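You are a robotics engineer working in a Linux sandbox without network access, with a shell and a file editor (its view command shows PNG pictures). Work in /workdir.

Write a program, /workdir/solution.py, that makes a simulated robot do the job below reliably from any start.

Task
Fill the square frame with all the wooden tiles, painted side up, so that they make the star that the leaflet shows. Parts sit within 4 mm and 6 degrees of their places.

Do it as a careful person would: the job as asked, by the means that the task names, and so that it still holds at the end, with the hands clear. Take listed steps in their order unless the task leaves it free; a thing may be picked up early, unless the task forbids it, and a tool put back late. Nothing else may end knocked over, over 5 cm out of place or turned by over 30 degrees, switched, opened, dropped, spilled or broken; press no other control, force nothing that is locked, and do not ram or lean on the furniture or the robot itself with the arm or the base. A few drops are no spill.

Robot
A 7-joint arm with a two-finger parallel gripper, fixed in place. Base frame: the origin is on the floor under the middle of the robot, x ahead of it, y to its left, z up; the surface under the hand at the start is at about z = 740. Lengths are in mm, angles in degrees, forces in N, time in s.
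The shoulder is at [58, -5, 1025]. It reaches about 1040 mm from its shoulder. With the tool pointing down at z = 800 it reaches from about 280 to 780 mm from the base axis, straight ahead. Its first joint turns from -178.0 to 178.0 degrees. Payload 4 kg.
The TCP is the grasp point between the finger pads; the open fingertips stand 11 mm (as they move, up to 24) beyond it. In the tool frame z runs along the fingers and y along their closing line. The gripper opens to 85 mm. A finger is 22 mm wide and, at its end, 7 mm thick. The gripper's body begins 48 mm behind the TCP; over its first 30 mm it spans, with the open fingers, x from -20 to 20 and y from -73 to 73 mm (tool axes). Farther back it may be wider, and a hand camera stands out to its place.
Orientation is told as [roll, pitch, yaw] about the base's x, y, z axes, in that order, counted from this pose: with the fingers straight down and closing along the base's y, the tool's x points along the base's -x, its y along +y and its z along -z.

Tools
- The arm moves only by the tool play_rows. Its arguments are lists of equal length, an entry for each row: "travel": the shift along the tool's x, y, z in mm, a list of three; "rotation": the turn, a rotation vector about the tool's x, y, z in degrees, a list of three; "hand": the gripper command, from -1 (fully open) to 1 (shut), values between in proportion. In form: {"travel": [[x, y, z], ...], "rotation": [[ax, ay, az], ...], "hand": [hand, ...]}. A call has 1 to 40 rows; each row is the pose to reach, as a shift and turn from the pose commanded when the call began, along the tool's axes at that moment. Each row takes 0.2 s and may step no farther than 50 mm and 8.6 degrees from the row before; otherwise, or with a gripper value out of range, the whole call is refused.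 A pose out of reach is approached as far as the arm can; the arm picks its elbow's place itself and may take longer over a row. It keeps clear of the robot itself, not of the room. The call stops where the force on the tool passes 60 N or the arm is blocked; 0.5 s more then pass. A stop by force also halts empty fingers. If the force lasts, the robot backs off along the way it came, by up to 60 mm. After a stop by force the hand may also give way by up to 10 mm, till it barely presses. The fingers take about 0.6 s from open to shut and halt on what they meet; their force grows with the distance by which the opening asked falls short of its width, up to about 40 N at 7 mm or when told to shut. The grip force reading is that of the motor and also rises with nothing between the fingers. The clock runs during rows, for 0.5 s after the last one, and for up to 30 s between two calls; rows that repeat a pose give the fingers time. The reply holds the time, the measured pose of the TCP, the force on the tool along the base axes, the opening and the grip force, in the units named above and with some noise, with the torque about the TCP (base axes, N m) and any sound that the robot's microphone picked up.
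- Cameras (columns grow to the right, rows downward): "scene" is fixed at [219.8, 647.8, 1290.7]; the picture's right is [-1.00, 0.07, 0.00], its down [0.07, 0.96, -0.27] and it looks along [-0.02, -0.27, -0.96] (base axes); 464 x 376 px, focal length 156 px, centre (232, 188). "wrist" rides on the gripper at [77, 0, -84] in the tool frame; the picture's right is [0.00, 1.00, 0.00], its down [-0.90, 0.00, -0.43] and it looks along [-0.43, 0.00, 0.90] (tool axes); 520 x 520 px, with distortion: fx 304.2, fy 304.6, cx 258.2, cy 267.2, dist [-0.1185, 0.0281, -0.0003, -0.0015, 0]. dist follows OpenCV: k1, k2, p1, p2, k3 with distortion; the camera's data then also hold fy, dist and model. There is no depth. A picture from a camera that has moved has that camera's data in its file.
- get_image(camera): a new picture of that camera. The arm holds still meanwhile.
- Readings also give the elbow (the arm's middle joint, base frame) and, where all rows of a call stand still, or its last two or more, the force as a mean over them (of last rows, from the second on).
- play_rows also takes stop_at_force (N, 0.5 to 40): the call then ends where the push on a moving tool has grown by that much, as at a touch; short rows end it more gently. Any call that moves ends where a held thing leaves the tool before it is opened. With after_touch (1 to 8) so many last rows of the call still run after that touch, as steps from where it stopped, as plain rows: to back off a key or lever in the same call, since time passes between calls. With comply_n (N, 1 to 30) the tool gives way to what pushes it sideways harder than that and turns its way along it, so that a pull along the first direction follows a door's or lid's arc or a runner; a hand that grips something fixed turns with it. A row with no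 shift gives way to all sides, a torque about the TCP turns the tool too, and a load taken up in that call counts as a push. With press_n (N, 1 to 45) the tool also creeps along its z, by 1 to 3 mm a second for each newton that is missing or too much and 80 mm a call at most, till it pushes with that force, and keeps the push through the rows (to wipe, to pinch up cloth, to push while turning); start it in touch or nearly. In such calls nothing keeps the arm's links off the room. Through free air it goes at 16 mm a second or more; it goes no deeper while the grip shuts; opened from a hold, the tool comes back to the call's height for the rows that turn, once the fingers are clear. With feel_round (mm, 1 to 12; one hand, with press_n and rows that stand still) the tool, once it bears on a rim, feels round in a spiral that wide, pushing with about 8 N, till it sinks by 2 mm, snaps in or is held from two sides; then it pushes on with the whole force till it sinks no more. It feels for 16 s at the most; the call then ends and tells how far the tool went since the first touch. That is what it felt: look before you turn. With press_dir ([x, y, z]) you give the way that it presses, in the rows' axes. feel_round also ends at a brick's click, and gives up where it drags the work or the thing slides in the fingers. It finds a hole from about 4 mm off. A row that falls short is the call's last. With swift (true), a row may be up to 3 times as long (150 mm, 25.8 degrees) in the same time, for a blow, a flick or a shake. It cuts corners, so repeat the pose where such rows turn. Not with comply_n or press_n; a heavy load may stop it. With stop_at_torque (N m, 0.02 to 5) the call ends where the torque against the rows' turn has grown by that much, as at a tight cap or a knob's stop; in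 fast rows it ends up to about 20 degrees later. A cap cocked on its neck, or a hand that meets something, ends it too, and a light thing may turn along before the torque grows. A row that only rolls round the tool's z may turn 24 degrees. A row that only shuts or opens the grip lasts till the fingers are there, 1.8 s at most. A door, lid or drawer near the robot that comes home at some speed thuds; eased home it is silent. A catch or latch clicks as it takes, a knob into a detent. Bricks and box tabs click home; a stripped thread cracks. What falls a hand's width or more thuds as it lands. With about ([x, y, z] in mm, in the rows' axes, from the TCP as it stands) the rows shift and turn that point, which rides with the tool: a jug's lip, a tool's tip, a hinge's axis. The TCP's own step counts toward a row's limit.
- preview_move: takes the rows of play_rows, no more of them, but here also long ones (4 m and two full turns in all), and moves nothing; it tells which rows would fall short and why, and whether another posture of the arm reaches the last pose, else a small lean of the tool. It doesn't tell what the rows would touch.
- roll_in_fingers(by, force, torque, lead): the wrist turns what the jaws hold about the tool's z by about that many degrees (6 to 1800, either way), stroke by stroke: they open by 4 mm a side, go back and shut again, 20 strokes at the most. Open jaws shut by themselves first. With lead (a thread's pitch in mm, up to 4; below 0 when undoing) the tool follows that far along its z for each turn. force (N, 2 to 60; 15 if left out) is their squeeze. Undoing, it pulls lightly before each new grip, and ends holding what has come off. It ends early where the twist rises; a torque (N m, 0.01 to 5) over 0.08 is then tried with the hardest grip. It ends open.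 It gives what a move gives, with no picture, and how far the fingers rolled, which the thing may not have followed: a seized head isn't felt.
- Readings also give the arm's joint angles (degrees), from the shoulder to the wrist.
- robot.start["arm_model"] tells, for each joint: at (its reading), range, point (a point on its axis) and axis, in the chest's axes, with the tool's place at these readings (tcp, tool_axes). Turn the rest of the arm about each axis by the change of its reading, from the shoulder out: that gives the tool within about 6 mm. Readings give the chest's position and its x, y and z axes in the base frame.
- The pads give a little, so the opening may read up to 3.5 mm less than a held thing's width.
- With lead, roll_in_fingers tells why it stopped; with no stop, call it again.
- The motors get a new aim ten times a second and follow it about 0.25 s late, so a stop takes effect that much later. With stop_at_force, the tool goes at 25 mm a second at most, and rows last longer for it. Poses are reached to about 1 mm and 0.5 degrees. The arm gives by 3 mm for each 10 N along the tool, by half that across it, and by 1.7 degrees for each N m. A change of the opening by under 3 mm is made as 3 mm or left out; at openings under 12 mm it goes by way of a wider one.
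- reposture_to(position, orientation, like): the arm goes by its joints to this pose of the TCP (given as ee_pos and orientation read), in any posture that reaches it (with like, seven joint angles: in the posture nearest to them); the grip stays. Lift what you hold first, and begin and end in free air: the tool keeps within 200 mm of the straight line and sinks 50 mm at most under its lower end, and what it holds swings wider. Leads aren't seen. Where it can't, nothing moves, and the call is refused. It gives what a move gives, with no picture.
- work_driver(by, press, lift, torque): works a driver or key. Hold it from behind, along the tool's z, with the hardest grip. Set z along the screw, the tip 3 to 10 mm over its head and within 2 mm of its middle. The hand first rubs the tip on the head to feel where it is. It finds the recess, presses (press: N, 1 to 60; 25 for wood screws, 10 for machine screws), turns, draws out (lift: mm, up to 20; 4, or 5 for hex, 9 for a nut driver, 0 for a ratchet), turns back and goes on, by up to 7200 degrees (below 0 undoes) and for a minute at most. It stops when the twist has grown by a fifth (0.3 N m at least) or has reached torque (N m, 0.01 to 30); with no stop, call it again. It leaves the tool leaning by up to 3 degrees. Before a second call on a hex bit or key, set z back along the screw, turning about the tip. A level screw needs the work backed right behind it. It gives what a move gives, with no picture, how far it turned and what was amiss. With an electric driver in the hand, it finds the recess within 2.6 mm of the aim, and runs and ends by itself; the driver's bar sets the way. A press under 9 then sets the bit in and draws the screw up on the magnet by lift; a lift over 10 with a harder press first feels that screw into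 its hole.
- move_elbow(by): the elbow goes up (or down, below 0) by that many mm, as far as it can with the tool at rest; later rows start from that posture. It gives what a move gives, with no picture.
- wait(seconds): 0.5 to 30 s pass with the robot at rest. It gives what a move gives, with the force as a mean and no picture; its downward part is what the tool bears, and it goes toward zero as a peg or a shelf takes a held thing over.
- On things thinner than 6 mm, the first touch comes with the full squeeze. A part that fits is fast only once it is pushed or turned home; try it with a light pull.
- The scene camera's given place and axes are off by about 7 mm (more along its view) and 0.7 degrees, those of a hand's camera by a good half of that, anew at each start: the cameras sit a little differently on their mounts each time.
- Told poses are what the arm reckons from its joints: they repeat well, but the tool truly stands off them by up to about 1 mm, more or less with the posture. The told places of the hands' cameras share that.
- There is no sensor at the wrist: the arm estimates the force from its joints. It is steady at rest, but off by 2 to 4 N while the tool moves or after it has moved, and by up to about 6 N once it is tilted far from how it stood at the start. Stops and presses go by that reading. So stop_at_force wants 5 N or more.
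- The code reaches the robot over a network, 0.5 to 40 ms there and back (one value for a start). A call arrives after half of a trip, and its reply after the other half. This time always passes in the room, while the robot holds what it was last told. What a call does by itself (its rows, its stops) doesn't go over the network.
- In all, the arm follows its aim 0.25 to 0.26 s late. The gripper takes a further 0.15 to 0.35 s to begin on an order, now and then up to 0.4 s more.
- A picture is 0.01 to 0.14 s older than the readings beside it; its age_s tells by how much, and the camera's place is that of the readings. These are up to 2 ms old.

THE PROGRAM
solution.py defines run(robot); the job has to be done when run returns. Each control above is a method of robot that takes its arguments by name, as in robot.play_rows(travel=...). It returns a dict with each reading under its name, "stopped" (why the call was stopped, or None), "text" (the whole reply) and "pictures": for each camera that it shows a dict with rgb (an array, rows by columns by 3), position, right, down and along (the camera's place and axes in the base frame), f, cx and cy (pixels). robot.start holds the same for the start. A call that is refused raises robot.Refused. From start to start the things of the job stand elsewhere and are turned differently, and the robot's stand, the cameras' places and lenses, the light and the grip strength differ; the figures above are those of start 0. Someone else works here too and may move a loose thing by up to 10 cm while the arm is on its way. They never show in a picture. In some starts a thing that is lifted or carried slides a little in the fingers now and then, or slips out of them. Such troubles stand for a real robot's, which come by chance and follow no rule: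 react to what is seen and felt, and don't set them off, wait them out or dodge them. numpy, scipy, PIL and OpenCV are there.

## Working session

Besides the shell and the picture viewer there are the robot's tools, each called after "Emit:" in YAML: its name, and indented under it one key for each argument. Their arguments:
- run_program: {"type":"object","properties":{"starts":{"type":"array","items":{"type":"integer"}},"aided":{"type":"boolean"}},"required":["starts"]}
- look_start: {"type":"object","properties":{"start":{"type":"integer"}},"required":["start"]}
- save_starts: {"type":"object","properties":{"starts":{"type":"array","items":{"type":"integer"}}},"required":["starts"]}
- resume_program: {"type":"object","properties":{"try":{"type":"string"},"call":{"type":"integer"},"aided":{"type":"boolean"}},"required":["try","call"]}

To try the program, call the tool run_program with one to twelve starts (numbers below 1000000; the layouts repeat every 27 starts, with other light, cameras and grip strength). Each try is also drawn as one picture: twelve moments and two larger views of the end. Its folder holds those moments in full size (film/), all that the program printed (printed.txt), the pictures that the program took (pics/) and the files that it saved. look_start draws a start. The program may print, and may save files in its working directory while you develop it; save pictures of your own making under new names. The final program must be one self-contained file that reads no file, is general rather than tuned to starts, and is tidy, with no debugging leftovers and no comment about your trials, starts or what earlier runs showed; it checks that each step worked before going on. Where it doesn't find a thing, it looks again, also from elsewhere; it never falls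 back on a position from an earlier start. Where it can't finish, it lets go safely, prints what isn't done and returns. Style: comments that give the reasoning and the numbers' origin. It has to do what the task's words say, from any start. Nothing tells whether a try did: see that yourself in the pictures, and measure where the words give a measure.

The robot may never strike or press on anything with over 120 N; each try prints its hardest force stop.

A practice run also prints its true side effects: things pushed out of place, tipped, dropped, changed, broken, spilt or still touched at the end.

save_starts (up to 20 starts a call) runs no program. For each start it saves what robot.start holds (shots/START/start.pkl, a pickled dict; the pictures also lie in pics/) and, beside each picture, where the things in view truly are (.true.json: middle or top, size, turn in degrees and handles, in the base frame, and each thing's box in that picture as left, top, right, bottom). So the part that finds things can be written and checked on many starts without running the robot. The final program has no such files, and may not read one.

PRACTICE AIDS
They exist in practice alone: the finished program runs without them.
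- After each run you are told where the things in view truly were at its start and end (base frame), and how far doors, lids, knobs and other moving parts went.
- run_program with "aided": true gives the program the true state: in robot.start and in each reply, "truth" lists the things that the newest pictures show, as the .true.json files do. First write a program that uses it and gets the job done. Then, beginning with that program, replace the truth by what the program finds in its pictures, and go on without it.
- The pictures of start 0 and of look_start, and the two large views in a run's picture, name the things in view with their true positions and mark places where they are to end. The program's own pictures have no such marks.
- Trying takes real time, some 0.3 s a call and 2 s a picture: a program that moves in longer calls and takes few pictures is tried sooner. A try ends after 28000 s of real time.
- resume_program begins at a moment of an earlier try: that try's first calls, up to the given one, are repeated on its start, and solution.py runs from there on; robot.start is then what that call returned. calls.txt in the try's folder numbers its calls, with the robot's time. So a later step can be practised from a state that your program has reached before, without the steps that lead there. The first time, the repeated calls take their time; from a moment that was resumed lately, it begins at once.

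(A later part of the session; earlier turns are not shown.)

```bash
cd /workdir && cat src/10_base.py src/20_shapes.py src/25_hand.py src/30_things.py
```

```text
import functools
import itertools

import cv2
import numpy as np
from scipy.spatial.transform import Rotation

UP = np.array([0.0, 0.0, 1.0])
TOOL_DOWN = np.diag([-1.0, 1.0, -1.0])   # tool axes at orientation [0, 0, 0]


class Trouble(Exception):
    """A step did not work; the caller looks again and tries anew."""


def note(*words):
    """Progress line for whoever watches the job."""
    print(*words)


# ---------------------------------------------------------------- geometry

def unit(v):
    return v / np.linalg.norm(v, axis=-1, keepdims=True)


def turn(vector):
    """Rotation matrix of a rotation vector in degrees."""
    return cv2.Rodrigues(np.radians(np.asarray(vector, float)))[0]


def turn_vector(matrix):
    return Rotation.from_matrix(matrix).as_rotvec(degrees=True)


def spin(angle):
    return turn(UP * angle)


def heading(v):
    return np.degrees(np.arctan2(v[1], v[0]))


def along(angle):
    return np.array([np.cos(np.radians(angle)), np.sin(np.radians(angle)), 0.0])


def wrap(angle, period=360.0):
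    return (angle + period / 2) % period - period / 2


def angle_between(a, b):
    return np.degrees(np.arccos(np.clip(np.dot(a, b), -1.0, 1.0)))


def shortest_turn(a, b):
    """The least rotation that takes unit vector a to unit vector b."""
    axis = np.cross(a, b)
    if np.linalg.norm(axis) < 1e-9:
        axis = np.cross(a, [0.6, 0.0, 0.8])
    return turn(unit(axis) * angle_between(a, b))


class Pose:
    """A rigid placement: axes R (columns) and origin p."""

    def __init__(self, R=None, p=(0.0, 0.0, 0.0)):
        self.R = np.eye(3) if R is None else R
        self.p = np.array(p, float)

    def __matmul__(self, other):
        return Pose(self.R @ other.R, self.R @ other.p + self.p)

    def __call__(self, points):
        return np.asarray(points, float) @ self.R.T + self.p

    def inverse(self):
        return Pose(self.R.T, -self.R.T @ self.p)

    def local(self, points):
        return (np.asarray(points, float) - self.p) @ self.R

    def shifted(self, shift):
        return Pose(self.R, self.p + shift)

    def raised(self, height):
        return self.shifted(UP * height)

    def at_height(self, z):
        return self.raised(z - self.p[2])

    def nudged(self, step):
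        """Shifted by step[:3] and turned about its origin by step[3:] (outer axes)."""
        return Pose(turn(step[3:]) @ self.R, self.p + step[:3])

    def step_to(self, other):
        return np.r_[other.p - self.p, turn_vector(other.R @ self.R.T)]

    @property
    def yaw(self):
        return heading(self.R[:, 0])


def stack(poses):
    """Poses as arrays of axes and of origins."""
    return np.array([pose.R for pose in poses]).reshape(-1, 3, 3), np.array([pose.p for pose in poses]).reshape(-1, 3)


# ------------------------------------------------------------------ shapes

class Prism:
    """A convex outline (counter-clockwise) drawn out along z, about its middle.
    A bevel round the bottom counts for its looks only, not for the room it takes."""

    def __init__(self, outline, height, bevel=0.0):
        self.outline = np.array(outline, float)
        self.height, self.bevel = height, bevel
        n = len(self.outline)
        self.corners = np.vstack([np.c_[self.outline, np.full(n, z)] for z in (height / 2, -height / 2)])
        sides = np.roll(self.outline, -1, 0) - self.outline
        # Faces: top, bottom, then the sides; each runs counter-clockwise seen from outside.
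        self.normals = np.vstack([UP, -UP, unit(np.c_[sides[:, 1], -sides[:, 0], np.zeros(n)])])
        self.faces = [list(range(n)), list(range(2 * n - 1, n - 1, -1))]
        self.faces += [[i, n + i, n + (i + 1) % n, (i + 1) % n] for i in range(n)]
        self.offsets = np.array([self.corners[f[0]] @ m for f, m in zip(self.faces, self.normals)])
        owner = {(a, b): k for k, f in enumerate(self.faces) for a, b in zip(f, f[1:] + f[:1])}
        self.edges = [(a, b, k, owner[b, a]) for (a, b), k in owner.items()]
        self.radius = np.linalg.norm(self.corners, axis=1).max()
        self.ways = np.unique(np.vstack([UP, [along(heading(side).round(3) % 180.0) for side in sides]]), axis=0)
        self.wires = np.vstack([np.linspace(self.corners[a], self.corners[b], 12) for a, b, _, _ in self.edges if a < b])

    def distance(self, points):
        """Distance of local points outside the nearest face plane (below 0 inside)."""
        return (points @ self.normals.T - self.offsets).max(axis=-1)

    def outline_distance(self, points):
        """The same, seen along z."""
        return (points @ self.normals[2:].T - self.offsets[2:]).max(axis=-1)

    def blocks(self, eye, points, grow=0.0):
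        """Which sight lines from eye to the local points pass through the prism."""
        slope = (points - eye) @ self.normals.T
        cut = (self.offsets + grow - self.normals @ eye) / np.where(np.abs(slope) < 1e-9, 1e-9, slope)
        enter = np.where(slope < 0, cut, 0.0).max(axis=1)
        leave = np.where(slope >= 0, cut, 1.0).min(axis=1)
        return enter < np.minimum(leave, 1.0)


def box(x, y, z):
    return Prism(np.array([(1, -1), (1, 1), (-1, 1), (-1, -1)]) * [x / 2, y / 2], z)


def hull(points):
    """The convex outline of points in the plane, counter-clockwise, true to 4 mm."""
    outline = cv2.convexHull(np.float32(points[:, :2]), clockwise=False)
    return cv2.approxPolyDP(outline, 4.0, True)[:, 0]


class Body:
    """A prism somewhere in the room."""

    def __init__(self, shape, pose):
        self.shape, self.pose = shape, pose

    @property
    def corners(self):
        return self.pose(self.shape.corners)

    def distance(self, points):
        return self.shape.distance(self.pose.local(points))

    def blocks(self, eye, points, grow=0.0):
        return self.shape.blocks(self.pose.local(eye), self.pose.local(points), grow)

    def gaps(self, shape, R, p):
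        """How far another prism stands off this body at each of many poses, or a
        little less: the widest gap along any axis that can separate two convex solids."""
        R, p = self.pose.R.T @ R, self.pose.local(p)
        back = R.transpose(0, 2, 1)
        crossed = np.cross((shape.ways @ back)[:, :, None], self.shape.ways).reshape(len(p), -1, 3)
        size = np.linalg.norm(crossed, axis=2, keepdims=True)
        axes = np.concatenate([np.where(size > 1e-3, crossed / np.maximum(size, 1e-3), UP), shape.normals @ back,
                               np.tile(self.shape.normals, (len(p), 1, 1))], axis=1)
        own, other = axes @ self.shape.corners.T, axes @ (R @ shape.corners.T + p[..., None])
        return np.maximum(own.min(axis=2) - other.max(axis=2), other.min(axis=2) - own.max(axis=2)).max(axis=1)

    def segments(self, view):
        """The edges that face the camera, as (start, end, direction into their face)."""
        shape, corners = self.shape, self.corners
        eye = self.pose.local(view.camera.p)
        facing = (shape.normals @ eye - shape.offsets) / np.linalg.norm(eye)
        # A face that shows as a sliver of a few pixels has edges that can't be told apart.
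        breadth = facing * shape.height * view.focal[0] / np.linalg.norm(eye)
        sliver = (breadth > 0.5) & (breadth < 3.0)
        found = []
        for a, b, face, other in shape.edges:
            if facing[face] > max(facing[other], 0.0) and not sliver[face] and not sliver[other]:
                inward = np.cross(self.pose.R @ shape.normals[face], unit(corners[b] - corners[a]))
                bevel = shape.bevel * (1 in (face, other))
                cut = bevel * self.pose.R @ shape.normals[face if facing[face] + facing[other] > 0 else other]
                found.append((corners[a] - cut, corners[b] - cut, inward))
        return found


def block(x, y, z):
    """A box from its spans along the three axes."""
    low, high = np.sort([x, y, z], axis=1).T
    return Body(box(*(high - low)), Pose(p=(low + high) / 2))


# -------------------------------------------------------------------- hand

PARTS_IN_VIEW = 10   # the first so many of hand_parts can show in a wrist picture
# Each part's margin: the farther from the fingertips, the less well it is known.
HAND_MARGINS = [0.0] * 2 + [0.5, 1.0, 2.0] * 2 + [3.0, 3.0, 5.0, 5.0, 5.0, 8.0]


def finger_tip(width):
    """How far the fingertips stand beyond the TCP: 11 mm open, 24 mm shut. They
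    swing on 57 mm links that stand upright at an opening of 11 mm."""
    return 24.0 - 57.2 + np.sqrt(57.2 ** 2 - (width / 2 - 5.5) ** 2)


@functools.lru_cache(maxsize=None)
def hand_parts(width):
    """Boxes round the hand in the tool's axes, from the robot's description and its
    pictures: pads, finger links, body, camera, the wrist's modules and the wrist."""
    half, tip = width / 2, finger_tip(width)
    parts = [block((-11, 11), (s * half, s * (half + 7.5)), (tip - 38, tip)) for s in (1, -1)]
    for s in (1, -1):
        parts.append(block((-12, 12), (s * (half + 3), s * (half + 15)), (tip - 45, tip - 20)))
        parts.append(block((-15, 15), (s * (half + 1), s * (half + 31)), (tip - 65, tip - 38)))
        parts.append(block((-20, 20), (s * 10, s * min(half + 44, 73)), (-50, tip - 48)))
    parts.append(block((-20, 20), (-73, 73), (-85, -48)))
    parts.append(block((-32, 32), (-42, 42), (-100, -55)))
    parts.append(block((-54, 46), (-40, 40), (-145, -92)))
    parts.append(block((68, 100), (-17, 17), (-116, -83)))
    parts.append(block((38, 76), (-48, 48), (-160, -125)))
    parts.append(block((-46, 46), (-46, 46), (-350, -140)))
    return parts


# --------------------------------------------------------- things of the job
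# Sizes are those of the kit. Where the things stand is found in the pictures.

TABLE = 740.0
SIDE = 46.0                               # every tile is built on this edge
LEG = SIDE / np.sqrt(2.0)                 # width of a diamond, height of a triangle
LONG, SHORT = SIDE * along(22.5)[:2]      # half diagonals of a diamond
BEVEL = 2.4                               # round a tile's underside; it leads the tile into its slot
FLOOR, RIM = 7.5, 8.0                     # frame: floor over the table, rim over the floor
INNER, OUTER = 80.5, 102.0                # frame: half widths
BOARD = box(280.0, 220.0, 16.0)           # the two boards that the tiles start on
LEAFLET = Prism([(-120.0, 0.0), (120.0, 0.0), (0.0, 266.0)], 420.0)   # a folded stand


class Kind:
    """A sort of tile. Its origin is its centre of mass and its z the painted side.
    grips: (middle, closing direction, width, demerit); demerit 0 is fit for laying."""

    def __init__(self, name, outline, height, period, grips):
        self.name, self.shape, self.height, self.period = name, Prism(outline, height, BEVEL), height, period
        self.grips = [(np.array([x, y, 0.0]), along(angle), width, demerit) for x, y, angle, width, demerit in grips]
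        self.grips.append((np.zeros(3), UP, height, 1.0))


DIAMOND = [(LONG, 0), (0, SHORT), (-LONG, 0), (0, -SHORT)]
DIAMOND_GRIPS = [(0, 0, 67.5, LEG, 0), (0, 0, -67.5, LEG, 0)]
SQUARE = Kind("green square", box(SIDE, SIDE, 1).outline, 16.0, 90, [(0, 0, 0, SIDE, 0), (0, 0, 90, SIDE, 0)])
# A triangle is best held between its long side and its apex. Along a short side,
# or from tip to tip, it holds by friction only, which does for fetching it.
TRIANGLE = Kind("white triangle", [(2 * LEG / 3, 0), (-LEG / 3, LEG), (-LEG / 3, -LEG)], 16.0, 360,
                [(LEG / 6, 0, 0, LEG, 0), (LEG / 6 - 2, LEG / 2 - 2, -45, SIDE, 2.0),
                 (LEG / 6 - 2, 2 - LEG / 2, 45, SIDE, 2.0), (2 - LEG / 3, 0, 90, 2 * LEG, 3.0)])
YELLOW = Kind("yellow diamond", DIAMOND, 21.0, 180, DIAMOND_GRIPS)
RED = Kind("red diamond", DIAMOND, 27.0, 180, DIAMOND_GRIPS)
KINDS = (SQUARE, TRIANGLE, YELLOW, RED)   # in the order of the leaflet's steps


class Tile(Body):
    def __init__(self, kind, pose):
        super().__init__(kind.shape, pose)
        self.kind = kind
        self.examined = False   # from close by and from several sides

    @property
    def tilt(self):
        return angle_between(self.pose.R[:, 2], UP)

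    @property
    def flat(self):
        """Level, and painted side up."""
        return self.tilt < 2.0


class Frame:
    """The square frame; its origin is the middle of its floor."""

    PARTS = [block((-OUTER, OUTER), (-OUTER, OUTER), (-FLOOR, 0))] + [
        block(*[(s * INNER, s * OUTER), (-OUTER, OUTER)][::order], (0, RIM)) for s in (1, -1) for order in (1, -1)]

    def __init__(self, pose):
        self.pose = pose

    @property
    def bodies(self):
        return [Body(part.shape, self.pose @ part.pose) for part in self.PARTS]

    def segments(self, view):
        """The rim's upper edges; the lower ones lie in shadow. Being chamfered, they show
        a little below its top, unless the outer chamfer is itself out of sight."""
        found, eye = [], self.pose.local(view.camera.p)
        for k in range(4):
            u, v = along(90.0 * k), along(90.0 * k + 90.0)
            outer = (OUTER, RIM - 2.0) if eye @ (u + UP) > OUTER + RIM else (OUTER - 2.5, RIM + 0.5)
            for (half, z), inward in ((outer, -u), ((INNER, RIM - 0.9), u)):
                found.append((*self.pose([(u + s * v) * half + z * UP for s in (-1, 1)]), self.pose.R @ inward))
        return found


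def star():
    """The 16 places in the frame's axes, as the leaflet shows them: (kind, pose, outward).
    Squares fill the corners and triangles the middles of the walls; seen from above,
    each triangle has a red diamond to its counter-clockwise side and a yellow one to the other.
    The frame is 4 mm wider than the star; outward shares that out among the joints."""
    wall = SIDE + LEG
    for kind, angle, radius, yaw, outward in (
            (SQUARE, 45.0, SIDE + LEG, 0.0, 2.0), (TRIANGLE, 0.0, wall - LEG / 3, 180.0, 1.5),
            (YELLOW, -22.5, LONG, -22.5, 1.2), (RED, 22.5, LONG, 22.5, 1.0)):
        for quarter in (0.0, 90.0, 180.0, 270.0):
            way = along(angle + quarter)
            yield kind, Pose(spin(yaw + quarter), way * radius + UP * kind.height / 2), way * outward


class Room:
    """All that is known to stand on the table."""

    def __init__(self, frame):
        self.frame, self.table, self.leaflet, self.boards, self.tiles = frame, None, None, [], []
        self.bounds = None   # the hand keeps within these

    @property
    def bases(self):
        return self.boards + self.frame.bodies

    @property
    def bodies(self):
        return self.bases + self.tiles + ([self.leaflet] if self.leaflet else [])

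    @property
    def framed(self):
        """The tiles that lie in the frame."""
        return [tile for tile in self.tiles if np.abs(self.frame.pose.local(tile.pose.p)[:2]).max() < INNER]

    def near(self, point, reach):
        return [body for body in self.bodies if body.distance(point) < reach]

    def levels(self, point, reach):
        """The heights of the table and of the boards and frame within reach of a point."""
        return np.array([TABLE] + [body.corners[0, 2] for body in self.bases
                                   if body.distance(np.r_[point[:2], body.pose.p[2]]) < reach])

    def clearance(self, R, p, width, held=None, ignore=None, enough=12.0):
        """At many tool poses, the room that the hand and a held tile have to spare."""
        least = np.full(len(p), enough)
        bodies = [(body, body.corners[:, 2].max(), 8.0 * (body is self.leaflet)) for body in self.bodies if body is not ignore]
        for part, margin in zip(hand_parts(round(width)) + [held] * bool(held), HAND_MARGINS + [0.0]):
            part_R, part_p = R @ part.pose.R, p + R @ part.pose.p
            corners = part.shape.corners @ part_R.transpose(0, 2, 1) + part_p[:, None]
            low = corners[..., 2].min(axis=1)
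            least = np.minimum(least, low - TABLE - margin)
            if self.bounds:
                least = np.minimum(least, -self.bounds.distance(corners).max(axis=1) - margin)
            for body, top, extra in bodies:
                rough = np.maximum(body.distance(part_p) - part.shape.radius, low - top)
                close = np.flatnonzero((rough - margin - extra < least) & (least > -3.0))
                if len(close):
                    gaps = body.gaps(part.shape, part_R[close], part_p[close])
                    least[close] = np.minimum(least[close], gaps - margin - extra)
        return least
```

```bash
cd /workdir && cat src/40_arm.py src/50_view.py
```

```text
# --------------------------------------------------------------------- arm

class Arm:
    """Absolute moves on top of play_rows, which only knows relative rows."""

    REACH = 718.0        # shoulder to wrist: 735 stretched, less a margin for a bent elbow
    HAND = 309.5         # wrist centre to TCP, from the arm model
    ROLL_LIMIT = 168.0   # the last joint ends at 175

    def __init__(self, robot):
        self.robot = robot
        model = robot.start["arm_model"]
        chest = Pose(np.array(robot.start["chest axes"]).T, robot.start["chest position"])
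        self.rest = np.array(model["at"])
        self.points = chest(model["point"])
        self.axes = unit(np.array(model["axis"]) @ chest.R.T)
        self.limits = np.array(model["range"])
        self.shoulder = np.r_[self.points[0, :2], self.points[1, 2]]
        self.read(robot.start)
        self.rest_pose = self.aim = self.pose
        self.opening = 85.0

    def read(self, reply):
        self.reply = reply
        turned = Rotation.from_euler("xyz", reply["orientation"], degrees=True).as_matrix()
        self.pose = Pose(turned @ TOOL_DOWN, reply["ee_pos"])
        self.joints = np.array(reply["joint angles"])
        self.width = reply["grip_width"]
        self.force = np.array(reply["contact_force"])

    def azimuth(self, p):
        return heading((p - self.shoulder).T)

    def spare_reach(self, R, p):
        """How much farther from the shoulder the wrist centre could be, at one tool pose or many."""
        return self.REACH - np.linalg.norm(p - self.HAND * R[..., 2] - self.shoulder, axis=-1)

    def awkward(self, R, p):
        """0 where the last joint is well inside its range, rising to 1 at its ends,
        which it meets when the camera points toward the robot."""
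        side = heading(-R[..., 0].T) - self.azimuth(p)
        return np.clip(1.0 - np.abs(wrap(side - 15.0)) / 70.0, 0.0, 1.0)

    def forward(self, joints):
        """Tool pose and Jacobian (mm and degrees, per degree) at these joint angles."""
        chain, points, axes = Pose(), [], []
        for point, axis, angle in zip(self.points, self.axes, joints - self.rest):
            points.append(chain(point))
            axes.append(chain.R @ axis)
            R = turn(axis * angle)
            chain = chain @ Pose(R, point - R @ point)
        pose = chain @ self.rest_pose
        axes = np.array(axes)
        return pose, np.hstack([np.radians(np.cross(axes, pose.p - points)), axes]).T

    def excess(self, joints):
        """By how many degrees a joint is too near its end."""
        return np.maximum(self.limits[:, 0] - joints, joints - self.limits[:, 1]).max() + 175.0 - self.ROLL_LIMIT

    def follow(self, joints, poses):
        """Joint angles after following the poses with least motion, as the robot
        does, and their worst excess on the way."""
        weight, excess = np.array([0.2, 0.2, 0.2, 1.0, 1.0, 1.0]), -np.inf
        for goal in poses:
            for _ in range(2):
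                pose, J = self.forward(joints)
                J = J * weight[:, None]
                error = pose.step_to(goal) * weight
                joints = joints + J.T @ np.linalg.solve(J @ J.T + 1e-3 * np.eye(6), error)
            excess = max(excess, self.excess(joints))
        return joints, excess

    @staticmethod
    def line(start, goal, laps=0, step=40.0, sweep=8.0):
        """Poses on the straight way to goal. The tool's z swings over directly,
        while the roll about it takes the short way plus so many full turns."""
        swing = shortest_turn(start.R[:, 2], goal.R[:, 2])
        roll = heading(((swing @ start.R).T @ goal.R)[:, 0]) + 360.0 * laps
        swing = turn_vector(swing)
        count = max(np.linalg.norm(goal.p - start.p) / step,
                    np.hypot(np.linalg.norm(swing), roll) / sweep, 1.0)
        parts = np.linspace(0.0, 1.0, int(np.ceil(count)) + 1)[1:]
        return [Pose(turn(swing * a) @ start.R @ spin(roll * a), start.p + (goal.p - start.p) * a)
                for a in parts]

    def legs(self, start, joints, stops):
        """The straight legs (from, to, laps) through the stops, each rolling the way
        that keeps the last joint in range, and the joints at the end. None if there is none."""
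        legs = []
        for goal in stops:
            end, excess = self.follow(joints, self.line(start, goal, 0, 80.0, 20.0))
            laps = int(np.sign(end[6])) if abs(end[6]) > self.ROLL_LIMIT else 0
            if laps:
                end, excess = self.follow(joints, self.line(start, goal, laps, 80.0, 20.0))
            if excess > max(self.excess(joints), 0.0) + 0.5 or self.spare_reach(goal.R, goal.p) < -3.0:
                return None, joints
            legs.append((start, goal, laps))
            start, joints = goal, end
        return legs, joints

    def play(self, poses, **options):
        """Run through the poses; False if the arm was stopped or fell short."""
        while poses:
            # A call has 40 rows at most; 20 rows of 8 degrees also stay below half a turn.
            far = any(np.trace(self.aim.R.T @ q.R) < -0.9 for q in poses[:40])
            count = 20 if far else 40
            part, poses = poses[:count], poses[count:]
            rows = [self.aim.inverse() @ q for q in part]
            self.read(self.robot.play_rows(
                travel=[row.p.tolist() for row in rows],
                rotation=[turn_vector(row.R).tolist() for row in rows],
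                hand=[1.0 - self.opening / 42.5] * len(rows), **options))
            if self.reply["stopped"] or "out of reach" in self.reply["text"]:
                self.aim = self.pose     # the robot then counts from where it got to
                return False
            self.aim = Pose(Rotation.from_matrix(part[-1].R).as_matrix(), part[-1].p)
        return True

    def travel(self, legs):
        """Move along legs in free air, or raise Trouble. A repeated row keeps each corner sharp."""
        poses = [pose for start, goal, laps in legs for pose in self.line(start, goal, laps) + [goal]]
        if not self.play(poses):
            raise Trouble("the arm did not get there: %s" % (self.reply["stopped"] or "out of reach"))
        # The joints stick by some 0.5 mm at random; only a lasting error is a drift of the aim.
        self.aim = self.aim.nudged(0.3 * self.aim.step_to(self.pose))

    def creep(self, *stops, step=5.0, force=8.0):
        """Move slowly through the stops; False if the hand meets something on the way."""
        poses = [pose for start, goal in zip((self.aim,) + stops, stops) for pose in self.line(start, goal, 0, step, step)]
        return self.play(poses + poses[-1:], stop_at_force=force)

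    def set_opening(self, opening):
        if opening != self.opening:
            self.opening = opening
            self.play([self.aim])

    def view_pose(self, target, height, side, back=0.0):
        """Tool over the target, with the camera turned by side from pointing at the robot
        and drawn back by back; it leans in from the robot's side where it would not reach upright."""
        azimuth = self.azimuth(target)
        for lean in range(0, 50, 2):
            R = turn(along(azimuth - 90.0) * lean) @ spin(azimuth + side) @ TOOL_DOWN
            pose = Pose(R, target + R @ [back, 0.0, -height])
            if self.spare_reach(pose.R, pose.p) > 15.0:
                break
        return pose


# ---------------------------------------------------------------- pictures

class Camera:
    """What is learnt about a camera during the job. It is shared by that
    camera's pictures, so that older ones gain from a later calibration."""

    def __init__(self):
        self.fix = Pose()          # from the told place of the camera to the true one
        self.table = np.zeros(3)   # how the table looks to it, as View.logs


class View:
    """A picture with the camera's place and, for the wrist camera, the hand's state."""

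    def __init__(self, picture, known, tool=None, width=0.0):
        self.rgb = picture["rgb"]
        self.size = np.array(self.rgb.shape[1::-1])
        self.focal = np.array([picture["f"], picture.get("fy", picture["f"])])
        self.centre = np.array([picture["cx"], picture["cy"]])
        self.dist = np.array(picture.get("dist", np.zeros(5)), float)
        axes = np.array([picture["right"], picture["down"], picture["along"]]).T
        self.told = Pose(Rotation.from_matrix(axes).as_matrix(), picture["position"])
        self.known, self.tool = known, tool
        self.held = []        # the tile in the hand, if any
        self.colours = None   # see colour_maps
        self.fingers = [Body(part.shape, tool @ part.pose) for part in hand_parts(width)[:PARTS_IN_VIEW]] if tool else []
        # Wood grain and shadows are mostly lightness, so lightness counts half.
        self.lab = cv2.cvtColor(self.rgb.astype(np.float32) / 255, cv2.COLOR_RGB2Lab) * np.float32([0.5, 1, 1])
        # In logarithms, shade is the same shift in all channels and a colour cast a fixed one.
        self.logs = np.log(cv2.GaussianBlur(self.rgb.astype(np.float32), (0, 0), 0.8) + 4.0)

    @property
    def camera(self):
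        return self.told @ self.known.fix

    def project(self, points):
        """Pixels of points; those behind or far beside the camera land off the picture."""
        local = self.camera.local(points)
        xy = local[..., :2] / np.maximum(local[..., 2:], 1e-3)
        x, y = xy[..., 0], xy[..., 1]
        k1, k2, p1, p2, k3 = self.dist
        r2 = np.minimum(x * x + y * y, 2.5)
        gain = 1 + r2 * (k1 + r2 * (k2 + r2 * k3))
        skew = np.stack([2 * p1 * x * y + p2 * (r2 + 2 * x * x), p1 * (r2 + 2 * y * y) + 2 * p2 * x * y], -1)
        return np.clip((xy * gain[..., None] + skew * (r2 < 2.5)[..., None]) * self.focal + self.centre, -2e4, 2e4)

    def on_level(self, pixels, z):
        """Where the sight lines through the pixels meet the height z."""
        matrix = np.array([[self.focal[0], 0, self.centre[0]], [0, self.focal[1], self.centre[1]], [0, 0, 1]])
        xy = cv2.undistortPointsIter(np.array(pixels, float).reshape(-1, 1, 2), matrix, self.dist, None, None,
                                     (cv2.TERM_CRITERIA_COUNT, 12, 0))[:, 0]
        rays, eye = unit(np.c_[xy, np.ones(len(xy))]) @ self.camera.R.T, self.camera.p
        return eye + rays * ((z - eye[2]) / np.minimum(rays[:, 2:], -0.05))

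    def inside(self, pixels, border=2.0):
        return ((pixels >= border) & (pixels <= self.size - 1 - border)).all(axis=-1)

    @staticmethod
    def sample(image, pixels):
        grid = np.float32(pixels).reshape(len(pixels), -1, 2)
        values = cv2.remap(image, grid, None, cv2.INTER_LINEAR, borderMode=cv2.BORDER_REPLICATE)
        return values.reshape(pixels.shape[:-1] + image.shape[2:])

    def hidden(self, points, bodies=()):
        """Which points are off the picture, or behind the fingers or the bodies."""
        out, eye = ~self.inside(self.project(points)), self.camera.p
        for body in bodies:
            out |= body.blocks(eye, points, 0.3)
        for finger in self.fingers:
            out |= finger.blocks(eye, points, 1.0)
        return out

    def cover(self, bodies, grow=0):
        """Mask of the pixels that the bodies take up, widened by grow pixels."""
        mask = np.zeros(self.rgb.shape[:2], np.uint8)
        for body in bodies:
            points = body.pose(body.shape.wires)
            points = points[self.camera.local(points)[:, 2] > 5.0]
            if len(points) > 2:
                cv2.fillConvexPoly(mask, cv2.convexHull(np.int32(self.project(points) * 4 + 0.5)), 1, cv2.LINE_8, 2)
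        return cv2.dilate(mask, np.ones((2 * grow + 1,) * 2, np.uint8)) > 0

    def tones(self):
        """Redness, blueness and lightness of each pixel, counted from the table's."""
        red, green, blue = np.moveaxis(self.logs - np.float32(self.known.table), -1, 0)
        return red - green, blue - green, green


class Edges:
    """Sample points on edges, each with the way along its edge and into its face."""

    def __init__(self, segments, view, others=()):
        rows = [np.zeros((0, 9))]
        for start, end, inward in segments:
            length = np.linalg.norm(end - start)
            count = int(np.clip(length / 2.5, 4, 45))
            # Corners are left out: there the search would meet the next edge.
            points = start + unit(end - start) * np.linspace(2.5, length - 2.5, count)[:, None]
            rows.append(np.c_[points, np.tile(np.r_[unit(end - start), inward], (count, 1))])
        rows = np.vstack(rows)
        self.view = view
        self.points, self.ways, self.inward = np.split(rows[~view.hidden(rows[:, :3], others)], 3, axis=1)

    def measure(self, reach):
        """Search reach pixels to both sides of each sample for the step away from
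        its face's colour. Gives the step's offset (pixels, outward), a weight from
        its contrast, and how the sample's own offset changes as it moves in the room."""
        view, points = self.view, self.points
        if not len(points):
            return np.zeros(0), np.zeros(0), np.zeros((0, 3))
        pixels, *beside = view.project(points + np.vstack([np.zeros(3), 0.1 * np.eye(3)])[:, None])
        slopes = np.stack(beside - pixels, -1) / 0.1
        way = unit(np.einsum("nij,nj->ni", slopes, self.ways))
        out = way[:, ::-1] * [1, -1]
        out *= -np.sign(np.einsum("ni,nij,nj->n", out, slopes, self.inward))[:, None]
        steps = np.arange(-reach - 2.0, reach + 2.01, 0.5)
        line = pixels[:, None] + steps[:, None] * out[:, None]
        profile = np.mean([view.sample(view.lab, line + k * way[:, None]) for k in (-2, -1, 0, 1, 2)], axis=0)
        change = profile[:, 2:] - profile[:, :-2]
        rise = np.linalg.norm(change, axis=2)
        if reach <= 4:
            # Near the answer the face's own colour is known: a step back toward it is another edge.
            away = profile[:, 2:] - profile[:, :3].mean(axis=1, keepdims=True)
            rise = np.where(np.einsum("nsc,nsc->ns", change, away) > 0, rise, 0.0)
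        steps = steps[1:-1]
        peak = (rise[:, 1:-1] >= rise[:, :-2]) & (rise[:, 1:-1] > rise[:, 2:])
        merit = np.sqrt(rise[:, 1:-1]) * peak * np.exp(-(steps[1:-1] / (reach + 1.0)) ** 2)
        best, n = merit.argmax(axis=1) + 1, np.arange(len(points))
        before, top, after = (rise[n, best + k] for k in (-1, 0, 1))
        offset = steps[best] + 0.25 * (before - after) / np.minimum(before - 2 * top + after, -1e-6)
        weight = np.clip((top - 1.0) / 4.0, 0.0, 1.0) * (merit.max(axis=1) > 0)
        weight *= view.inside(line[:, 0]) & view.inside(line[:, -1])
        return np.where(weight > 0, offset, 0.0), weight, np.einsum("ni,nij->nj", out, slopes)


def twist_rows(points, slopes, centre):
    """How the offsets change as a body shifts (mm) and turns about centre (degrees)."""
    return np.c_[slopes, np.radians(np.cross(points - centre, slopes))]


def robust_solve(rows, offsets, weights, reach, give, pull):
    """Least squares that lets go of outliers. give is how far each unknown may be
    expected to stray from pull; edges are good to 0.7 pixels. Also tells which
    share of the samples then lies on an edge, to a pixel or (from close by) 0.7 mm."""
    step, scale = np.zeros(rows.shape[1]), max(reach / 4.0, 0.5)
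    stiff = 1.0 / np.asarray(give, float) ** 2
    for widen in (3.0, 2.0, 1.0, 1.0):
        w = weights / (1 + ((offsets - rows @ step) / (scale * widen)) ** 2) ** 2 / 0.7 ** 2
        step = np.linalg.solve(rows.T @ (rows * w[:, None]) + np.diag(stiff), rows.T @ (w * offsets) + stiff * pull)
    on_edge = np.abs(offsets - rows @ step) < np.maximum(1.0, 0.7 * np.linalg.norm(rows[:, :3], axis=1))
    return step, np.sum(on_edge & (weights > 0.1)) / (len(rows) + 5.0)


# How far a fit may move a thing: mm along and degrees about x, y and z.
FLAT = np.array([10.0, 10.0, 1e-3, 1e-3, 1e-3, 10.0])
FREE = np.array([10.0, 10.0, 10.0, 10.0, 10.0, 10.0])


def fit(things, views, give, others=(), reaches=(6, 4, 3, 2, 2), axes=np.eye(3)):
    """Move the things, as one, onto their edges in the views. give counts along the
    given axes. Returns the share of their visible edges that the pictures bear out."""
    basis, total = np.kron(np.eye(2), axes), np.zeros(6)
    for reach in reaches:
        centre, samples = things[0].pose.p, []
        for view in views:
            for thing in things:
                edges = Edges(thing.segments(view), view, [body for body in others if body is not thing])
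                offsets, weights, slopes = edges.measure(reach)
                samples.append(np.c_[twist_rows(edges.points, slopes, centre) @ basis, offsets, weights])
        samples = np.vstack(samples)
        step, share = robust_solve(samples[:, :6], samples[:, 6], samples[:, 7], reach, give, -total)
        total += step
        motion = Pose(p=centre).nudged(basis @ step) @ Pose(p=-centre)
        for thing in things:
            thing.pose = motion @ thing.pose
    return share


def calibrate(frame, views):
    """Find the wrist camera's true place on the hand, and the frame's place, from
    views of the frame from all round. Each view may be off a little by itself, as
    the arm's reckoning depends on its posture. Returns the share of edges borne out."""
    known, count = views[0].known, len(views)
    give = np.r_[[4.0] * 3, [1.0] * 3, 20.0, 20.0, 10.0, np.tile([0.08] * 3 + [0.008] * 3, count)]
    total = np.zeros(len(give))
    for reach in (14, 14, 8, 4, 3, 2, 2):
        samples = []
        for i, view in enumerate(views):
            edges = Edges(frame.segments(view), view)
            offsets, weights, slopes = edges.measure(reach)
            camera = -twist_rows(edges.points, slopes, view.camera.p)
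            samples.append(np.c_[camera @ np.kron(np.eye(2), view.told.R),
                                 twist_rows(edges.points, slopes, frame.pose.p)[:, [0, 1, 5]],
                                 np.kron(np.eye(count)[i], camera), offsets, weights])
        samples = np.vstack(samples)
        step, share = robust_solve(samples[:, :-2], samples[:, -2], samples[:, -1], reach, give, -total)
        total += step
        known.fix = known.fix.nudged(step[:6])
        frame.pose = frame.pose.nudged(np.r_[step[6:8], 0, 0, 0, step[8]])
        for view, own in zip(views, step[9:].reshape(-1, 6)):
            view.told = view.told.nudged(own)
    return share
```

```bash
cd /workdir && cat src/60_find.py my/harness.py my/l.sh my/s.sh my/data.py my/res7.py build.sh
```

```text
# ------------------------------------------------- finding the larger things

class Plan:
    """A square map of one level of the room, drawn from pictures."""

    def __init__(self, centre, half, cell, z):
        self.cell = cell
        steps = np.arange(-half, half + 1.0, cell)
        x, y = np.meshgrid(centre[0] + steps, centre[1] + steps)
        self.points = np.stack([x, y, np.full_like(x, z)], -1)

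    def draw(self, views, images):
        """The mean of the views' images on the map, and where any view sees it."""
        total, count = 0.0, 0.0
        for view, image in zip(views, images):
            pixels = view.project(self.points)
            seen = view.inside(pixels) & (view.sample(np.float32(view.cover(view.fingers, 3)), pixels) == 0)
            total, count = total + view.sample(np.float32(image), pixels) * seen, count + seen
        return np.float32(total / np.maximum(count, 1)), np.float32(count > 0)

    def means(self, drawn, yaw, x_span, y_span):
        """At each cell, the mean over a rectangle laid out from that cell at this yaw.
        Parts that no view has seen draw the mean toward 0."""
        corners = block(x_span, y_span, (0, 1)).corners[:4] @ spin(yaw).T / self.cell
        half = int(np.abs(corners).max()) + 2
        kernel = np.zeros((2 * half + 1,) * 2, np.uint8)
        cv2.fillConvexPoly(kernel, np.int32((corners[:, :2] + half) * 16), 255, cv2.LINE_AA, 4)
        kernel = np.float32(kernel / kernel.sum())
        values, seen = (cv2.filter2D(image, -1, kernel, borderType=cv2.BORDER_CONSTANT) for image in drawn)
        return values / np.maximum(seen, 0.5)

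    def peaks(self, score, yaws, count, apart):
        """The best (score, pose) of score(yaw), at least apart mm from each other."""
        scores = np.array([score(yaw) for yaw in yaws])
        best, found = scores.max(axis=0), []
        for _ in range(count):
            cell = np.unravel_index(best.argmax(), best.shape)
            found.append((best[cell], Pose(spin(yaws[scores[:, cell[0], cell[1]].argmax()]), self.points[cell])))
            best[np.linalg.norm(self.points - self.points[cell], axis=2) < apart] = -np.inf
        return found


def find_frame(view, centre):
    """The frame in one picture, or None. Its rim is lighter than what lies to either
    side of it, and warmer than the table, whatever the light."""
    plan = Plan(centre, 520.0, 4.0, TABLE + FLOOR + RIM)
    light = plan.draw([view], [view.logs[..., 1]])
    warm = plan.draw([view], [view.logs[..., 0] - view.logs[..., 2]])

    def score(yaw):
        sides = []
        for side in yaw + np.arange(4) * 90.0:
            inner, rim, outer = (plan.means(light, side, span, (-75, 75)) for span in ((68, 77), (87, 97), (107, 114)))
            warmer = plan.means(warm, side, (87, 97), (-75, 75)) - plan.means(warm, side, (107, 114), (-75, 75))
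            sides.append(np.clip(rim - inner, -0.1, 0.15) + np.clip(rim - outer, -0.1, 0.15) + np.clip(warmer, -0.1, 0.2))
        return (np.mean(sides, axis=0) + np.min(sides, axis=0)) * cv2.erode(light[1], np.ones((35, 35)))

    for merit, pose in plan.peaks(score, np.arange(0.0, 90.0, 4.0), 3, 60.0):
        frame = Frame(pose.raised(-RIM))
        # An uncalibrated camera shows the frame up to 12 mm too high or low.
        share = fit([frame], [view], [10.0, 10.0, 6.0, 0.7, 0.7, 10.0])
        note("frame?", round(merit, 2), round(share, 2), frame.pose.p.round())
        if merit > 0.3 and share > 0.55:
            return Frame(Pose(spin(frame.pose.yaw), frame.pose.p).at_height(TABLE + FLOOR))
    return None


def learn_table(frame, views):
    """Take the table's colour from just outside the frame: the bluer half of what
    shows there is table, the rest may be boards, tiles or leaflet."""
    ring = frame.pose([along(a) * (OUTER + 14.0) + along(a + 90.0) * s - UP * FLOOR
                       for a in range(0, 360, 90) for s in range(-100, 101, 5)])
    logs = np.vstack([view.sample(view.logs, view.project(ring))[~view.hidden(ring, frame.bodies)] for view in views])
    warmth = logs[:, 0] - logs[:, 2]
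    views[0].known.table = np.median(logs[np.abs(warmth - np.percentile(warmth, 30)) < 0.04], axis=0)


def table_pixels(view, slack=0.09):
    red, blue, light = view.tones()
    return (np.abs(red - blue) < slack) & (np.abs(red) < 0.08) & (light > -0.8)


def find_boards(frame, table_top, views):
    """The boards: rectangles that are nowhere the table's colour, with table round them."""
    plan = Plan(frame.pose.p, 640.0, 5.0, TABLE + BOARD.height)
    table = plan.draw(views, [table_pixels(view) for view in views])
    wood = plan.draw(views, [np.subtract(*view.tones()[:2]) > 0.4 for view in views])
    x, y = BOARD.outline.max(axis=0)

    def score(yaw):
        rims = [plan.means(table, yaw + a, (p + 5, p + 20), (-q, q)) for a, p, q in
                ((0, x, y), (90, y, x), (180, x, y), (270, y, x))]
        return plan.means(wood, yaw, (-x, x), (-y, y)) + np.mean(rims, axis=0) / 2 - 2 * plan.means(table, yaw, (-x, x), (-y, y))

    boards = []
    for merit, pose in plan.peaks(score, np.arange(0.0, 180.0, 3.0), 3, 210.0):
        board = Body(BOARD, pose.raised(-BOARD.height / 2))
        if np.linalg.norm(board.pose.p - frame.pose.p) < 190.0:
            continue
        share = fit([board], views, FLAT, reaches=(8, 4, 2, 2))
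        note("board?", round(merit, 2), round(share, 2), board.pose.p.round(1), round(board.pose.yaw, 1))
        if merit > 0.8 and share > 0.5 and table_top.distance(board.pose.p - UP * 30.0) < 0:
            boards.append(board)
    return boards[:2]


def find_leaflet(frame, views):
    """The leaflet, by its foot: a long strip of white paper with table before it. Or None."""
    plan = Plan(frame.pose.p, 560.0, 5.0, TABLE)
    papers = [(np.abs(red) < 0.1) & (np.abs(red - blue - 0.17) < 0.13) & (light > 0.1)
              for red, blue, light in (view.tones() for view in views)]
    paper = plan.draw(views, papers)
    table = plan.draw(views, [table_pixels(view) & ~white for view, white in zip(views, papers)])
    half = (-LEAFLET.height / 2, LEAFLET.height / 2)

    def score(yaw):
        return (plan.means(paper, yaw, (1, 20), half) + plan.means(table, yaw, (-12, -2), half)
                - plan.means(table, yaw, (1, 80), half))

    # It faces the robot, give or take.
    merit, foot = plan.peaks(score, heading(frame.pose.p) + np.arange(-70.0, 71.0, 1.5), 1, 0.0)[0]
    note("leaflet?", round(merit, 2), foot.p.round(), round(foot.yaw, 1))
    if merit < 0.9:
        return None
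    return Body(LEAFLET, foot @ Pose(turn([90.0, 0, 0]), [-LEAFLET.outline[0, 0], 0, 0]))


def find_table(frame, views):
    """The part of the table top that has been seen, as a slab."""
    plan = Plan(frame.pose.p, 800.0, 8.0, TABLE)
    table = plan.draw(views, [table_pixels(view, 0.06) for view in views])[0]   # strict, as the walls are grey too
    table = cv2.morphologyEx(np.uint8(table > 0.5), cv2.MORPH_OPEN, np.ones((3, 3)))
    labels = cv2.connectedComponents(table)[1]
    near = labels[(np.linalg.norm(plan.points - frame.pose.p, axis=2) < 300.0) & (table > 0)]
    sizes = np.bincount(near)
    points = plan.points[np.isin(labels, np.flatnonzero(sizes > 0.1 * sizes.max()))]
    return Body(Prism(hull(points), 40.0), Pose(p=UP * (TABLE - 20.0)))


# ======== development harness
import pickle, time, traceback, copy
_LOG, _CALLS, _STATE, _PICS = [], [], {}, {}
def note(*words):
    with np.printoptions(precision=2, suppress=True, linewidth=200):
        _LOG.append("[%d %.0f] " % (len(_CALLS), _STATE.get('t', 0)) + " ".join(str(w) for w in words))
class _Spy:
    def __init__(self, robot):
        self._r, self.start, self.Refused = robot, robot.start, robot.Refused
    def __getattr__(self, name):
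        def call(**kw):
            r = getattr(self._r, name)(**kw)
            c = {k: v for k, v in r.items() if k != 'pictures'}
            c['pictures'] = {k: {a: b for a, b in v.items() if a != 'rgb'} for k, v in (r.get('pictures') or {}).items()}
            if name == 'get_image' and _STATE.get('job'): c['snap'] = _snap(_STATE['job'])
            if name == 'get_image': _PICS[len(_CALLS) + 1] = cv2.imencode('.png', list(r['pictures'].values())[0]['rgb'], [cv2.IMWRITE_PNG_COMPRESSION, 1])[1]
            _CALLS.append((name, kw, c)); _STATE['t'] = r.get('t', _STATE.get('t', 0))
            return r
        return call
def _snap(job):
    P = lambda q: (q.R.copy(), q.p.copy())
    r, g = job.room, job.grasp
    d = dict(fix=P(job.camera.fix), table=job.camera.table.copy(), tool=P(job.arm.pose), aim=P(job.arm.aim), width=job.arm.width, joints=job.arm.joints, opening=job.arm.opening)
    if r:
        d['room'] = dict(frame=P(r.frame.pose), table=r.table.shape.outline, bounds=r.bounds.shape.outline, boards=[P(b.pose) for b in r.boards],
                         leaflet=r.leaflet and P(r.leaflet.pose), tiles=[(KINDS.index(t.kind), P(t.pose)) for t in r.tiles])
    if g:
        d['grasp'] = (KINDS.index(g.tile.kind), P(g.hold), g.width, g.opening)
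    return d
_init = Job.__init__
def _job_init(self, robot):
    _init(self, robot); _STATE['job'] = self
Job.__init__ = _job_init
_run = run
def run(robot):
    t0 = time.process_time()
    try:
        _run(_Spy(robot))
    except Exception:
        note(traceback.format_exc()); print(traceback.format_exc()[-600:])
    n = [l for l in _LOG if 'TROUBLE' in l]
    print('t', _STATE.get('t'), 'cpu %.0f' % (time.process_time() - t0), 'troubles', len(n), '|'.join(l.replace('TROUBLE: ', '') for l in n)[:400])
    open('log.txt', 'w').write('\n'.join(_LOG) + '\n')
    pickle.dump(({k: v for k, v in robot.start.items() if k != 'pictures'}, _CALLS), open('calls.pkl', 'wb'))
    ks = sorted(_PICS)
    for i in range(0, len(ks), 20): pickle.dump({k: _PICS[k] for k in ks[i:i + 20]}, open('pics%02d.pkl' % (i // 20), 'wb'))
#!/bin/bash
# context round each trouble
for d in runs/$1*; do echo "== $d"; grep -n -B${2:-6} -A${3:-6} -i "trouble\|Traceback\|skipped" $d/log.txt | cut -d: -f2- | sed 's/^[0-9]*-//' | cut -c1-175; done
#!/bin/bash
# short story of a run
grep -v "frame share\|width\|follow\|frame?\|board?\|share 0.00\|touched False" runs/$1*/log.txt | sed 's/err.*\] \(True\|False\)/\1/' | awk '!($3=="held" && $5<$4+0.08)' | cut -c1-140
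import pickle,sys,time,glob,json
exec(''.join(open(f).read() for f in sorted(glob.glob('/workdir/src/*.py'))))
sys.path.insert(0,'/workdir/my'); from show import grid
np.set_printoptions(precision=2,suppress=True,linewidth=200)
STARTS=(27,31,32,37,42,48,49,50,53)
def load(s):
    L=pickle.load(open(f'/workdir/runs/006_start{s}/log.pkl','rb')); cam=Camera()
    fr=[t for t in L[0]['truth'] if 'frame' in t['name']][0]
    V=[View(l['pic'],cam,Pose(*l['pose']),l['width']) for l in L]
    frame=Frame(Pose(spin(fr['yaw']),fr['centre'][:2]+[747.5]))
    share=calibrate(frame,V[:5]); learn_table(frame,V[:5])
    T=list({tuple(t['centre']):t for l in L for t in l['truth']}.values())
    return V,frame,T
def draw(v,bodies,sc=1,im=None,col=(0,255,255)):
    if im is None: im=cv2.resize(v.rgb,None,fx=sc,fy=sc,interpolation=cv2.INTER_CUBIC)
    for b in bodies:
        C=b.corners; eye=b.pose.local(v.camera.p); fr=b.shape.normals@eye>b.shape.offsets
        for a,c,f,g in b.shape.edges:
            if not fr[f]: continue
            Q=np.linspace(C[a],C[c],8); Q=Q[v.camera.local(Q)[:,2]>20]
            P=(v.project(Q)+.5)*sc-.5
            cv2.polylines(im,[np.int32(P*16)],False,(255,0,255) if 1 in (f,g) and fr[1] else col,1,cv2.LINE_AA,4)
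    return im
def load_room(s):
    import os
    V,frame,T=load(s); f=f'/tmp/room{s}.pkl'; room=Room(frame)
    if os.path.exists(f): a,b,c=pickle.load(open(f,'rb'))
    else:
        t=find_table(frame,V[5:]); l=find_leaflet(frame,V[5:])
        a,b,c=[(x.pose.R,x.pose.p) for x in find_boards(frame,t,V[5:])],(l.pose.R,l.pose.p),t.shape.outline; pickle.dump((a,b,c),open(f,'wb'))
    room.boards=[Body(BOARD,Pose(*x)) for x in a]; room.leaflet=Body(LEAFLET,Pose(*b)); room.table=Body(Prism(c,40.),Pose(p=UP*720))
    return V,room,T
class Run:
    def __init__(self,name):
        self.dir=sorted(glob.glob(f'/workdir/runs/{name}*'))[0]
        self.start,self.calls=pickle.load(open(self.dir+'/calls.pkl','rb'))
        self.pics=[i+1 for i,c in enumerate(self.calls) if c[0]=='get_image']
        self.cam=Camera(); self.png={}
        for f in glob.glob(self.dir+'/pics*.pkl'): self.png.update(pickle.load(open(f,'rb')))
    def view(self,n,last=False):
        c=self.calls[n-1][2]; s=c['snap']; name=list(c['pictures'])[0]
        pic=dict(c['pictures'][name]); pic['rgb']=cv2.imdecode(self.png[n],1)
        t=self.calls[self.pics[-1]-1][2]['snap'] if last else s
        self.cam.fix=getattr(self,'fix',None) or Pose(*t['fix']); self.cam.table=t['table']
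        v=View(pic,self.cam,Pose(*s['tool']),round(s['width']))
        if 'grasp' in s: v.held=[Tile(KINDS[s['grasp'][0]],v.tool@Pose(*s['grasp'][1]).inverse())]
        return v
    def room(self,n):
        d=self.calls[n-1][2]['snap']['room']; r=Room(Frame(Pose(*d['frame'])))
        r.table=Body(Prism(d['table'],40.),Pose(p=UP*720)); r.bounds=Body(Prism(d['bounds'],4000.),Pose())
        r.boards=[Body(BOARD,Pose(*b)) for b in d['boards']]; r.leaflet=d['leaflet'] and Body(LEAFLET,Pose(*d['leaflet']))
        r.tiles=[Tile(KINDS[k],Pose(*p)) for k,p in d['tiles']]
        return r
    def arm(self,n):
        class R: pass
        r=R(); r.start=self.start; a=Arm(r); s=self.calls[n-1][2]['snap']
        a.pose,a.aim,a.width,a.joints,a.opening=Pose(*s['tool']),Pose(*s['aim']),s['width'],s['joints'],s['opening']
        return a
    def recal(self):
        n=[n for n in self.pics if 'room' in self.calls[n-1][2].get('snap',{})][0]
        f=self.room(n).frame; V=[self.view(k) for k in self.pics[2:6]]; old=self.view(n).known.fix
        sh=calibrate(f,V); self.fix=self.cam.fix; print('recal',sh,old.step_to(self.fix),f.pose.p)
exec(open('/workdir/my/data.py').read())
note=lambda *a:None
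def hidden(self, points, bodies=()):
    out, eye = ~self.inside(self.project(points)), self.camera.p
    for body in bodies: out |= body.blocks(eye, points, GROW)
    for finger in self.fingers: out |= finger.blocks(eye, points, 1.0)
    return out
View.hidden=hidden
for name in sys.argv[1:]:
  r=Run(name)
  GROW=1.2
  fin=r.room(r.pics[-1]); V=[r.view(n) for n in r.pics[-3:]]; follow_frame(V,fin)
  for t in fin.framed: fit([t],V,FLAT,[b for b in fin.bodies if b is not t])
  ref=[(t.kind,fin.frame.pose.inverse()@t.pose) for t in fin.framed]
  print(name,'final offsets',np.array([min(np.linalg.norm(p.p-q.p) for k2,q,o in star() if k2 is k) for k,p in ref]).round(1))
  for GROW in (0.3,1.2,2.0):
    E=[]
    for i,n in enumerate(r.pics):
        s=r.calls[n-1][2].get('snap',{})
        if 'room' not in s or 'grasp' in s or 'grasp' not in r.calls[r.pics[i-1]-1][2]['snap']: continue
        v=r.view(n); room=r.room(n)
        if np.linalg.norm(v.tool.p-room.frame.pose.p)>150: continue
        for t in room.framed:
            q=min((p for k,p in ref if k is t.kind),key=lambda p:np.linalg.norm(room.frame.pose(p.p)-t.pose.p)); t.ref=q
            t.pose=room.frame.pose@Pose(spin(wrap(q.yaw+room.frame.pose.yaw-t.pose.yaw,t.kind.period)+t.pose.yaw-room.frame.pose.yaw),q.p)
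        follow_frame([v],room)
        for t in room.framed:
            if np.linalg.norm((t.pose.p-v.tool.p)[:2])<80 and seeing([v],t.pose.p,room):
                b=t.pose; oth=[x for x in room.near(t.pose.p,80) if x is not t]; cnt=len(Edges(t.segments(v),v,oth).points)
                sh=fit([t],[v],FLAT,oth); d=b.step_to(t.pose); t.pose=b; E.append((np.linalg.norm(d[:2]),abs(d[5]),sh,cnt,n,KINDS.index(t.kind)))
    E=np.array(E); print(GROW,len(E),np.percentile(E[:,0],[50,90,100]),np.percentile(E[:,1],[50,90,100]),np.percentile(E[:,2],[0,5,50])); print('   ',E[(E[:,0]>1.1)|(E[:,2]<.6)].round(2).tolist())
#!/bin/bash
cd /workdir
cat src/*.py > solution.py
[ "$1" = final ] || cat my/harness.py >> solution.py
python3 -m pyflakes solution.py 2>/dev/null; python3 -c "import ast;ast.parse(open('/workdir/solution.py').read())"; wc -l solution.py
```

```bash
cd /workdir && cp -r src src_v010 && cat my/sub.py && grep -h " lay " runs/010_*/log.txt | cut -c1-200 | awk '{print $4,$7,$9}' | sort | awk '{printf "%s:%s/%s ", substr($1,1,1),$2,$3} END {print ""}'; grep -h "follow" runs/010_*/log.txt | awk '{print $4, $5}' | sort | awk '{a[$1]=a[$1]" "$2} END {for (k in a) print k, a[k]}'
```

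```text
def sub(f,a,b):
    s=open('/workdir/src/'+f).read(); assert s.count(a)==1,(f,a,s.count(a)); open('/workdir/src/'+f,'w').write(s.replace(a,b))
g:1.6/0.4 g:1.6/0.4 g:1.6/0.4 g:1.6/0.4 g:1.6/0.4 g:1.6/0.4 g:1.6/0.4 g:1.6/0.4 g:1.6/0.4 g:1.6/0.4 g:1.6/0.4 g:1.6/1.6 g:1.6/2.8 r:-0.1/0.8 r:0.2/0.4 r:0.2/1.2 r:0.3/0.8 r:0.3/1.2 r:0.5/0.8 r:0.6/0.4 r:0.7/0.4 r:0.7/1.2 r:0.8/1.2 r:0.9/0.8 r:1.1/0.4 r:1.6/1.2 w:1.6/0.4 w:1.6/0.4 w:1.6/0.4 w:1.6/0.4 w:1.6/0.4 w:1.6/0.4 w:1.6/0.4 w:1.6/2.4 w:1.7/0.4 w:1.7/0.4 w:1.7/0.4 w:1.7/0.4 y:1.2/2.0 y:1.3/5.2 y:1.5/1.6 y:1.6/1.6 y:1.6/1.6 y:1.6/2.0 y:1.6/2.0 y:1.6/2.0 y:1.6/2.0 y:1.6/2.4 y:1.7/1.2 y:1.7/2.4 
yello  0.74 0.81 0.82 0.83 0.86 0.87 0.87 0.88 0.88 0.88 0.88 0.88 0.88 0.89 0.89 0.89 0.89 0.90 0.90 0.90 0.90 0.90 0.90 0.91 0.91 0.91 0.91 0.91 0.92 0.92 0.92 0.92 0.92 0.93 0.93 0.93 0.93 0.93 0.93 0.94 0.94 0.94 0.94 0.94 0.94 0.95 0.95 0.95 0.95 0.95 0.95 0.95 0.95 0.95 0.95 0.95 0.95 0.95 0.95
red  d d d d d d d d d d d d d d d d d d d d d d d d d d d d d d d d d d d d d d
white  0.00 0.73 0.74 0.76 0.76 0.76 0.77 0.77 0.77 0.77 0.77 0.77 0.78 0.78 0.78 0.78 0.78 0.78 0.78 0.78 0.80 0.81 0.81 0.82 0.82 0.83 0.84 0.84 0.84 0.84 0.84 0.85 0.86 0.87 0.87 0.87 0.88 0.88 0.88 0.89 0.89 0.90 0.90 0.90 0.90 0.90 0.90 0.90 0.90 0.90 0.90 0.91 0.92 0.92 0.92 0.93 0.93 0.93 0.93 0.93 0.93 0.93 0.93 0.94 0.94 0.94 0.94 0.95 0.95 0.95 0.95 0.95 0.95 0.95 0.95 0.95
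green  0.58 0.60 0.61 0.61 0.61 0.67 0.69 0.69 0.71 0.72 0.72 0.73 0.73 0.77 0.77 0.78 0.78 0.78 0.79 0.79 0.80 0.80 0.80 0.81 0.81 0.81 0.81 0.82 0.83 0.83 0.84 0.84 0.84 0.85 0.85 0.86 0.87 0.87 0.88 0.88 0.88 0.88 0.88 0.88 0.88 0.88 0.88 0.90 0.90 0.91 0.91 0.92 0.92 0.92 0.92 0.92 0.92 0.92 0.92 0.93 0.93 0.94 0.94 0.94 0.94 0.94 0.94 0.94 0.94 0.95 0.95 0.95 0.95 0.95 0.95 0.95
```

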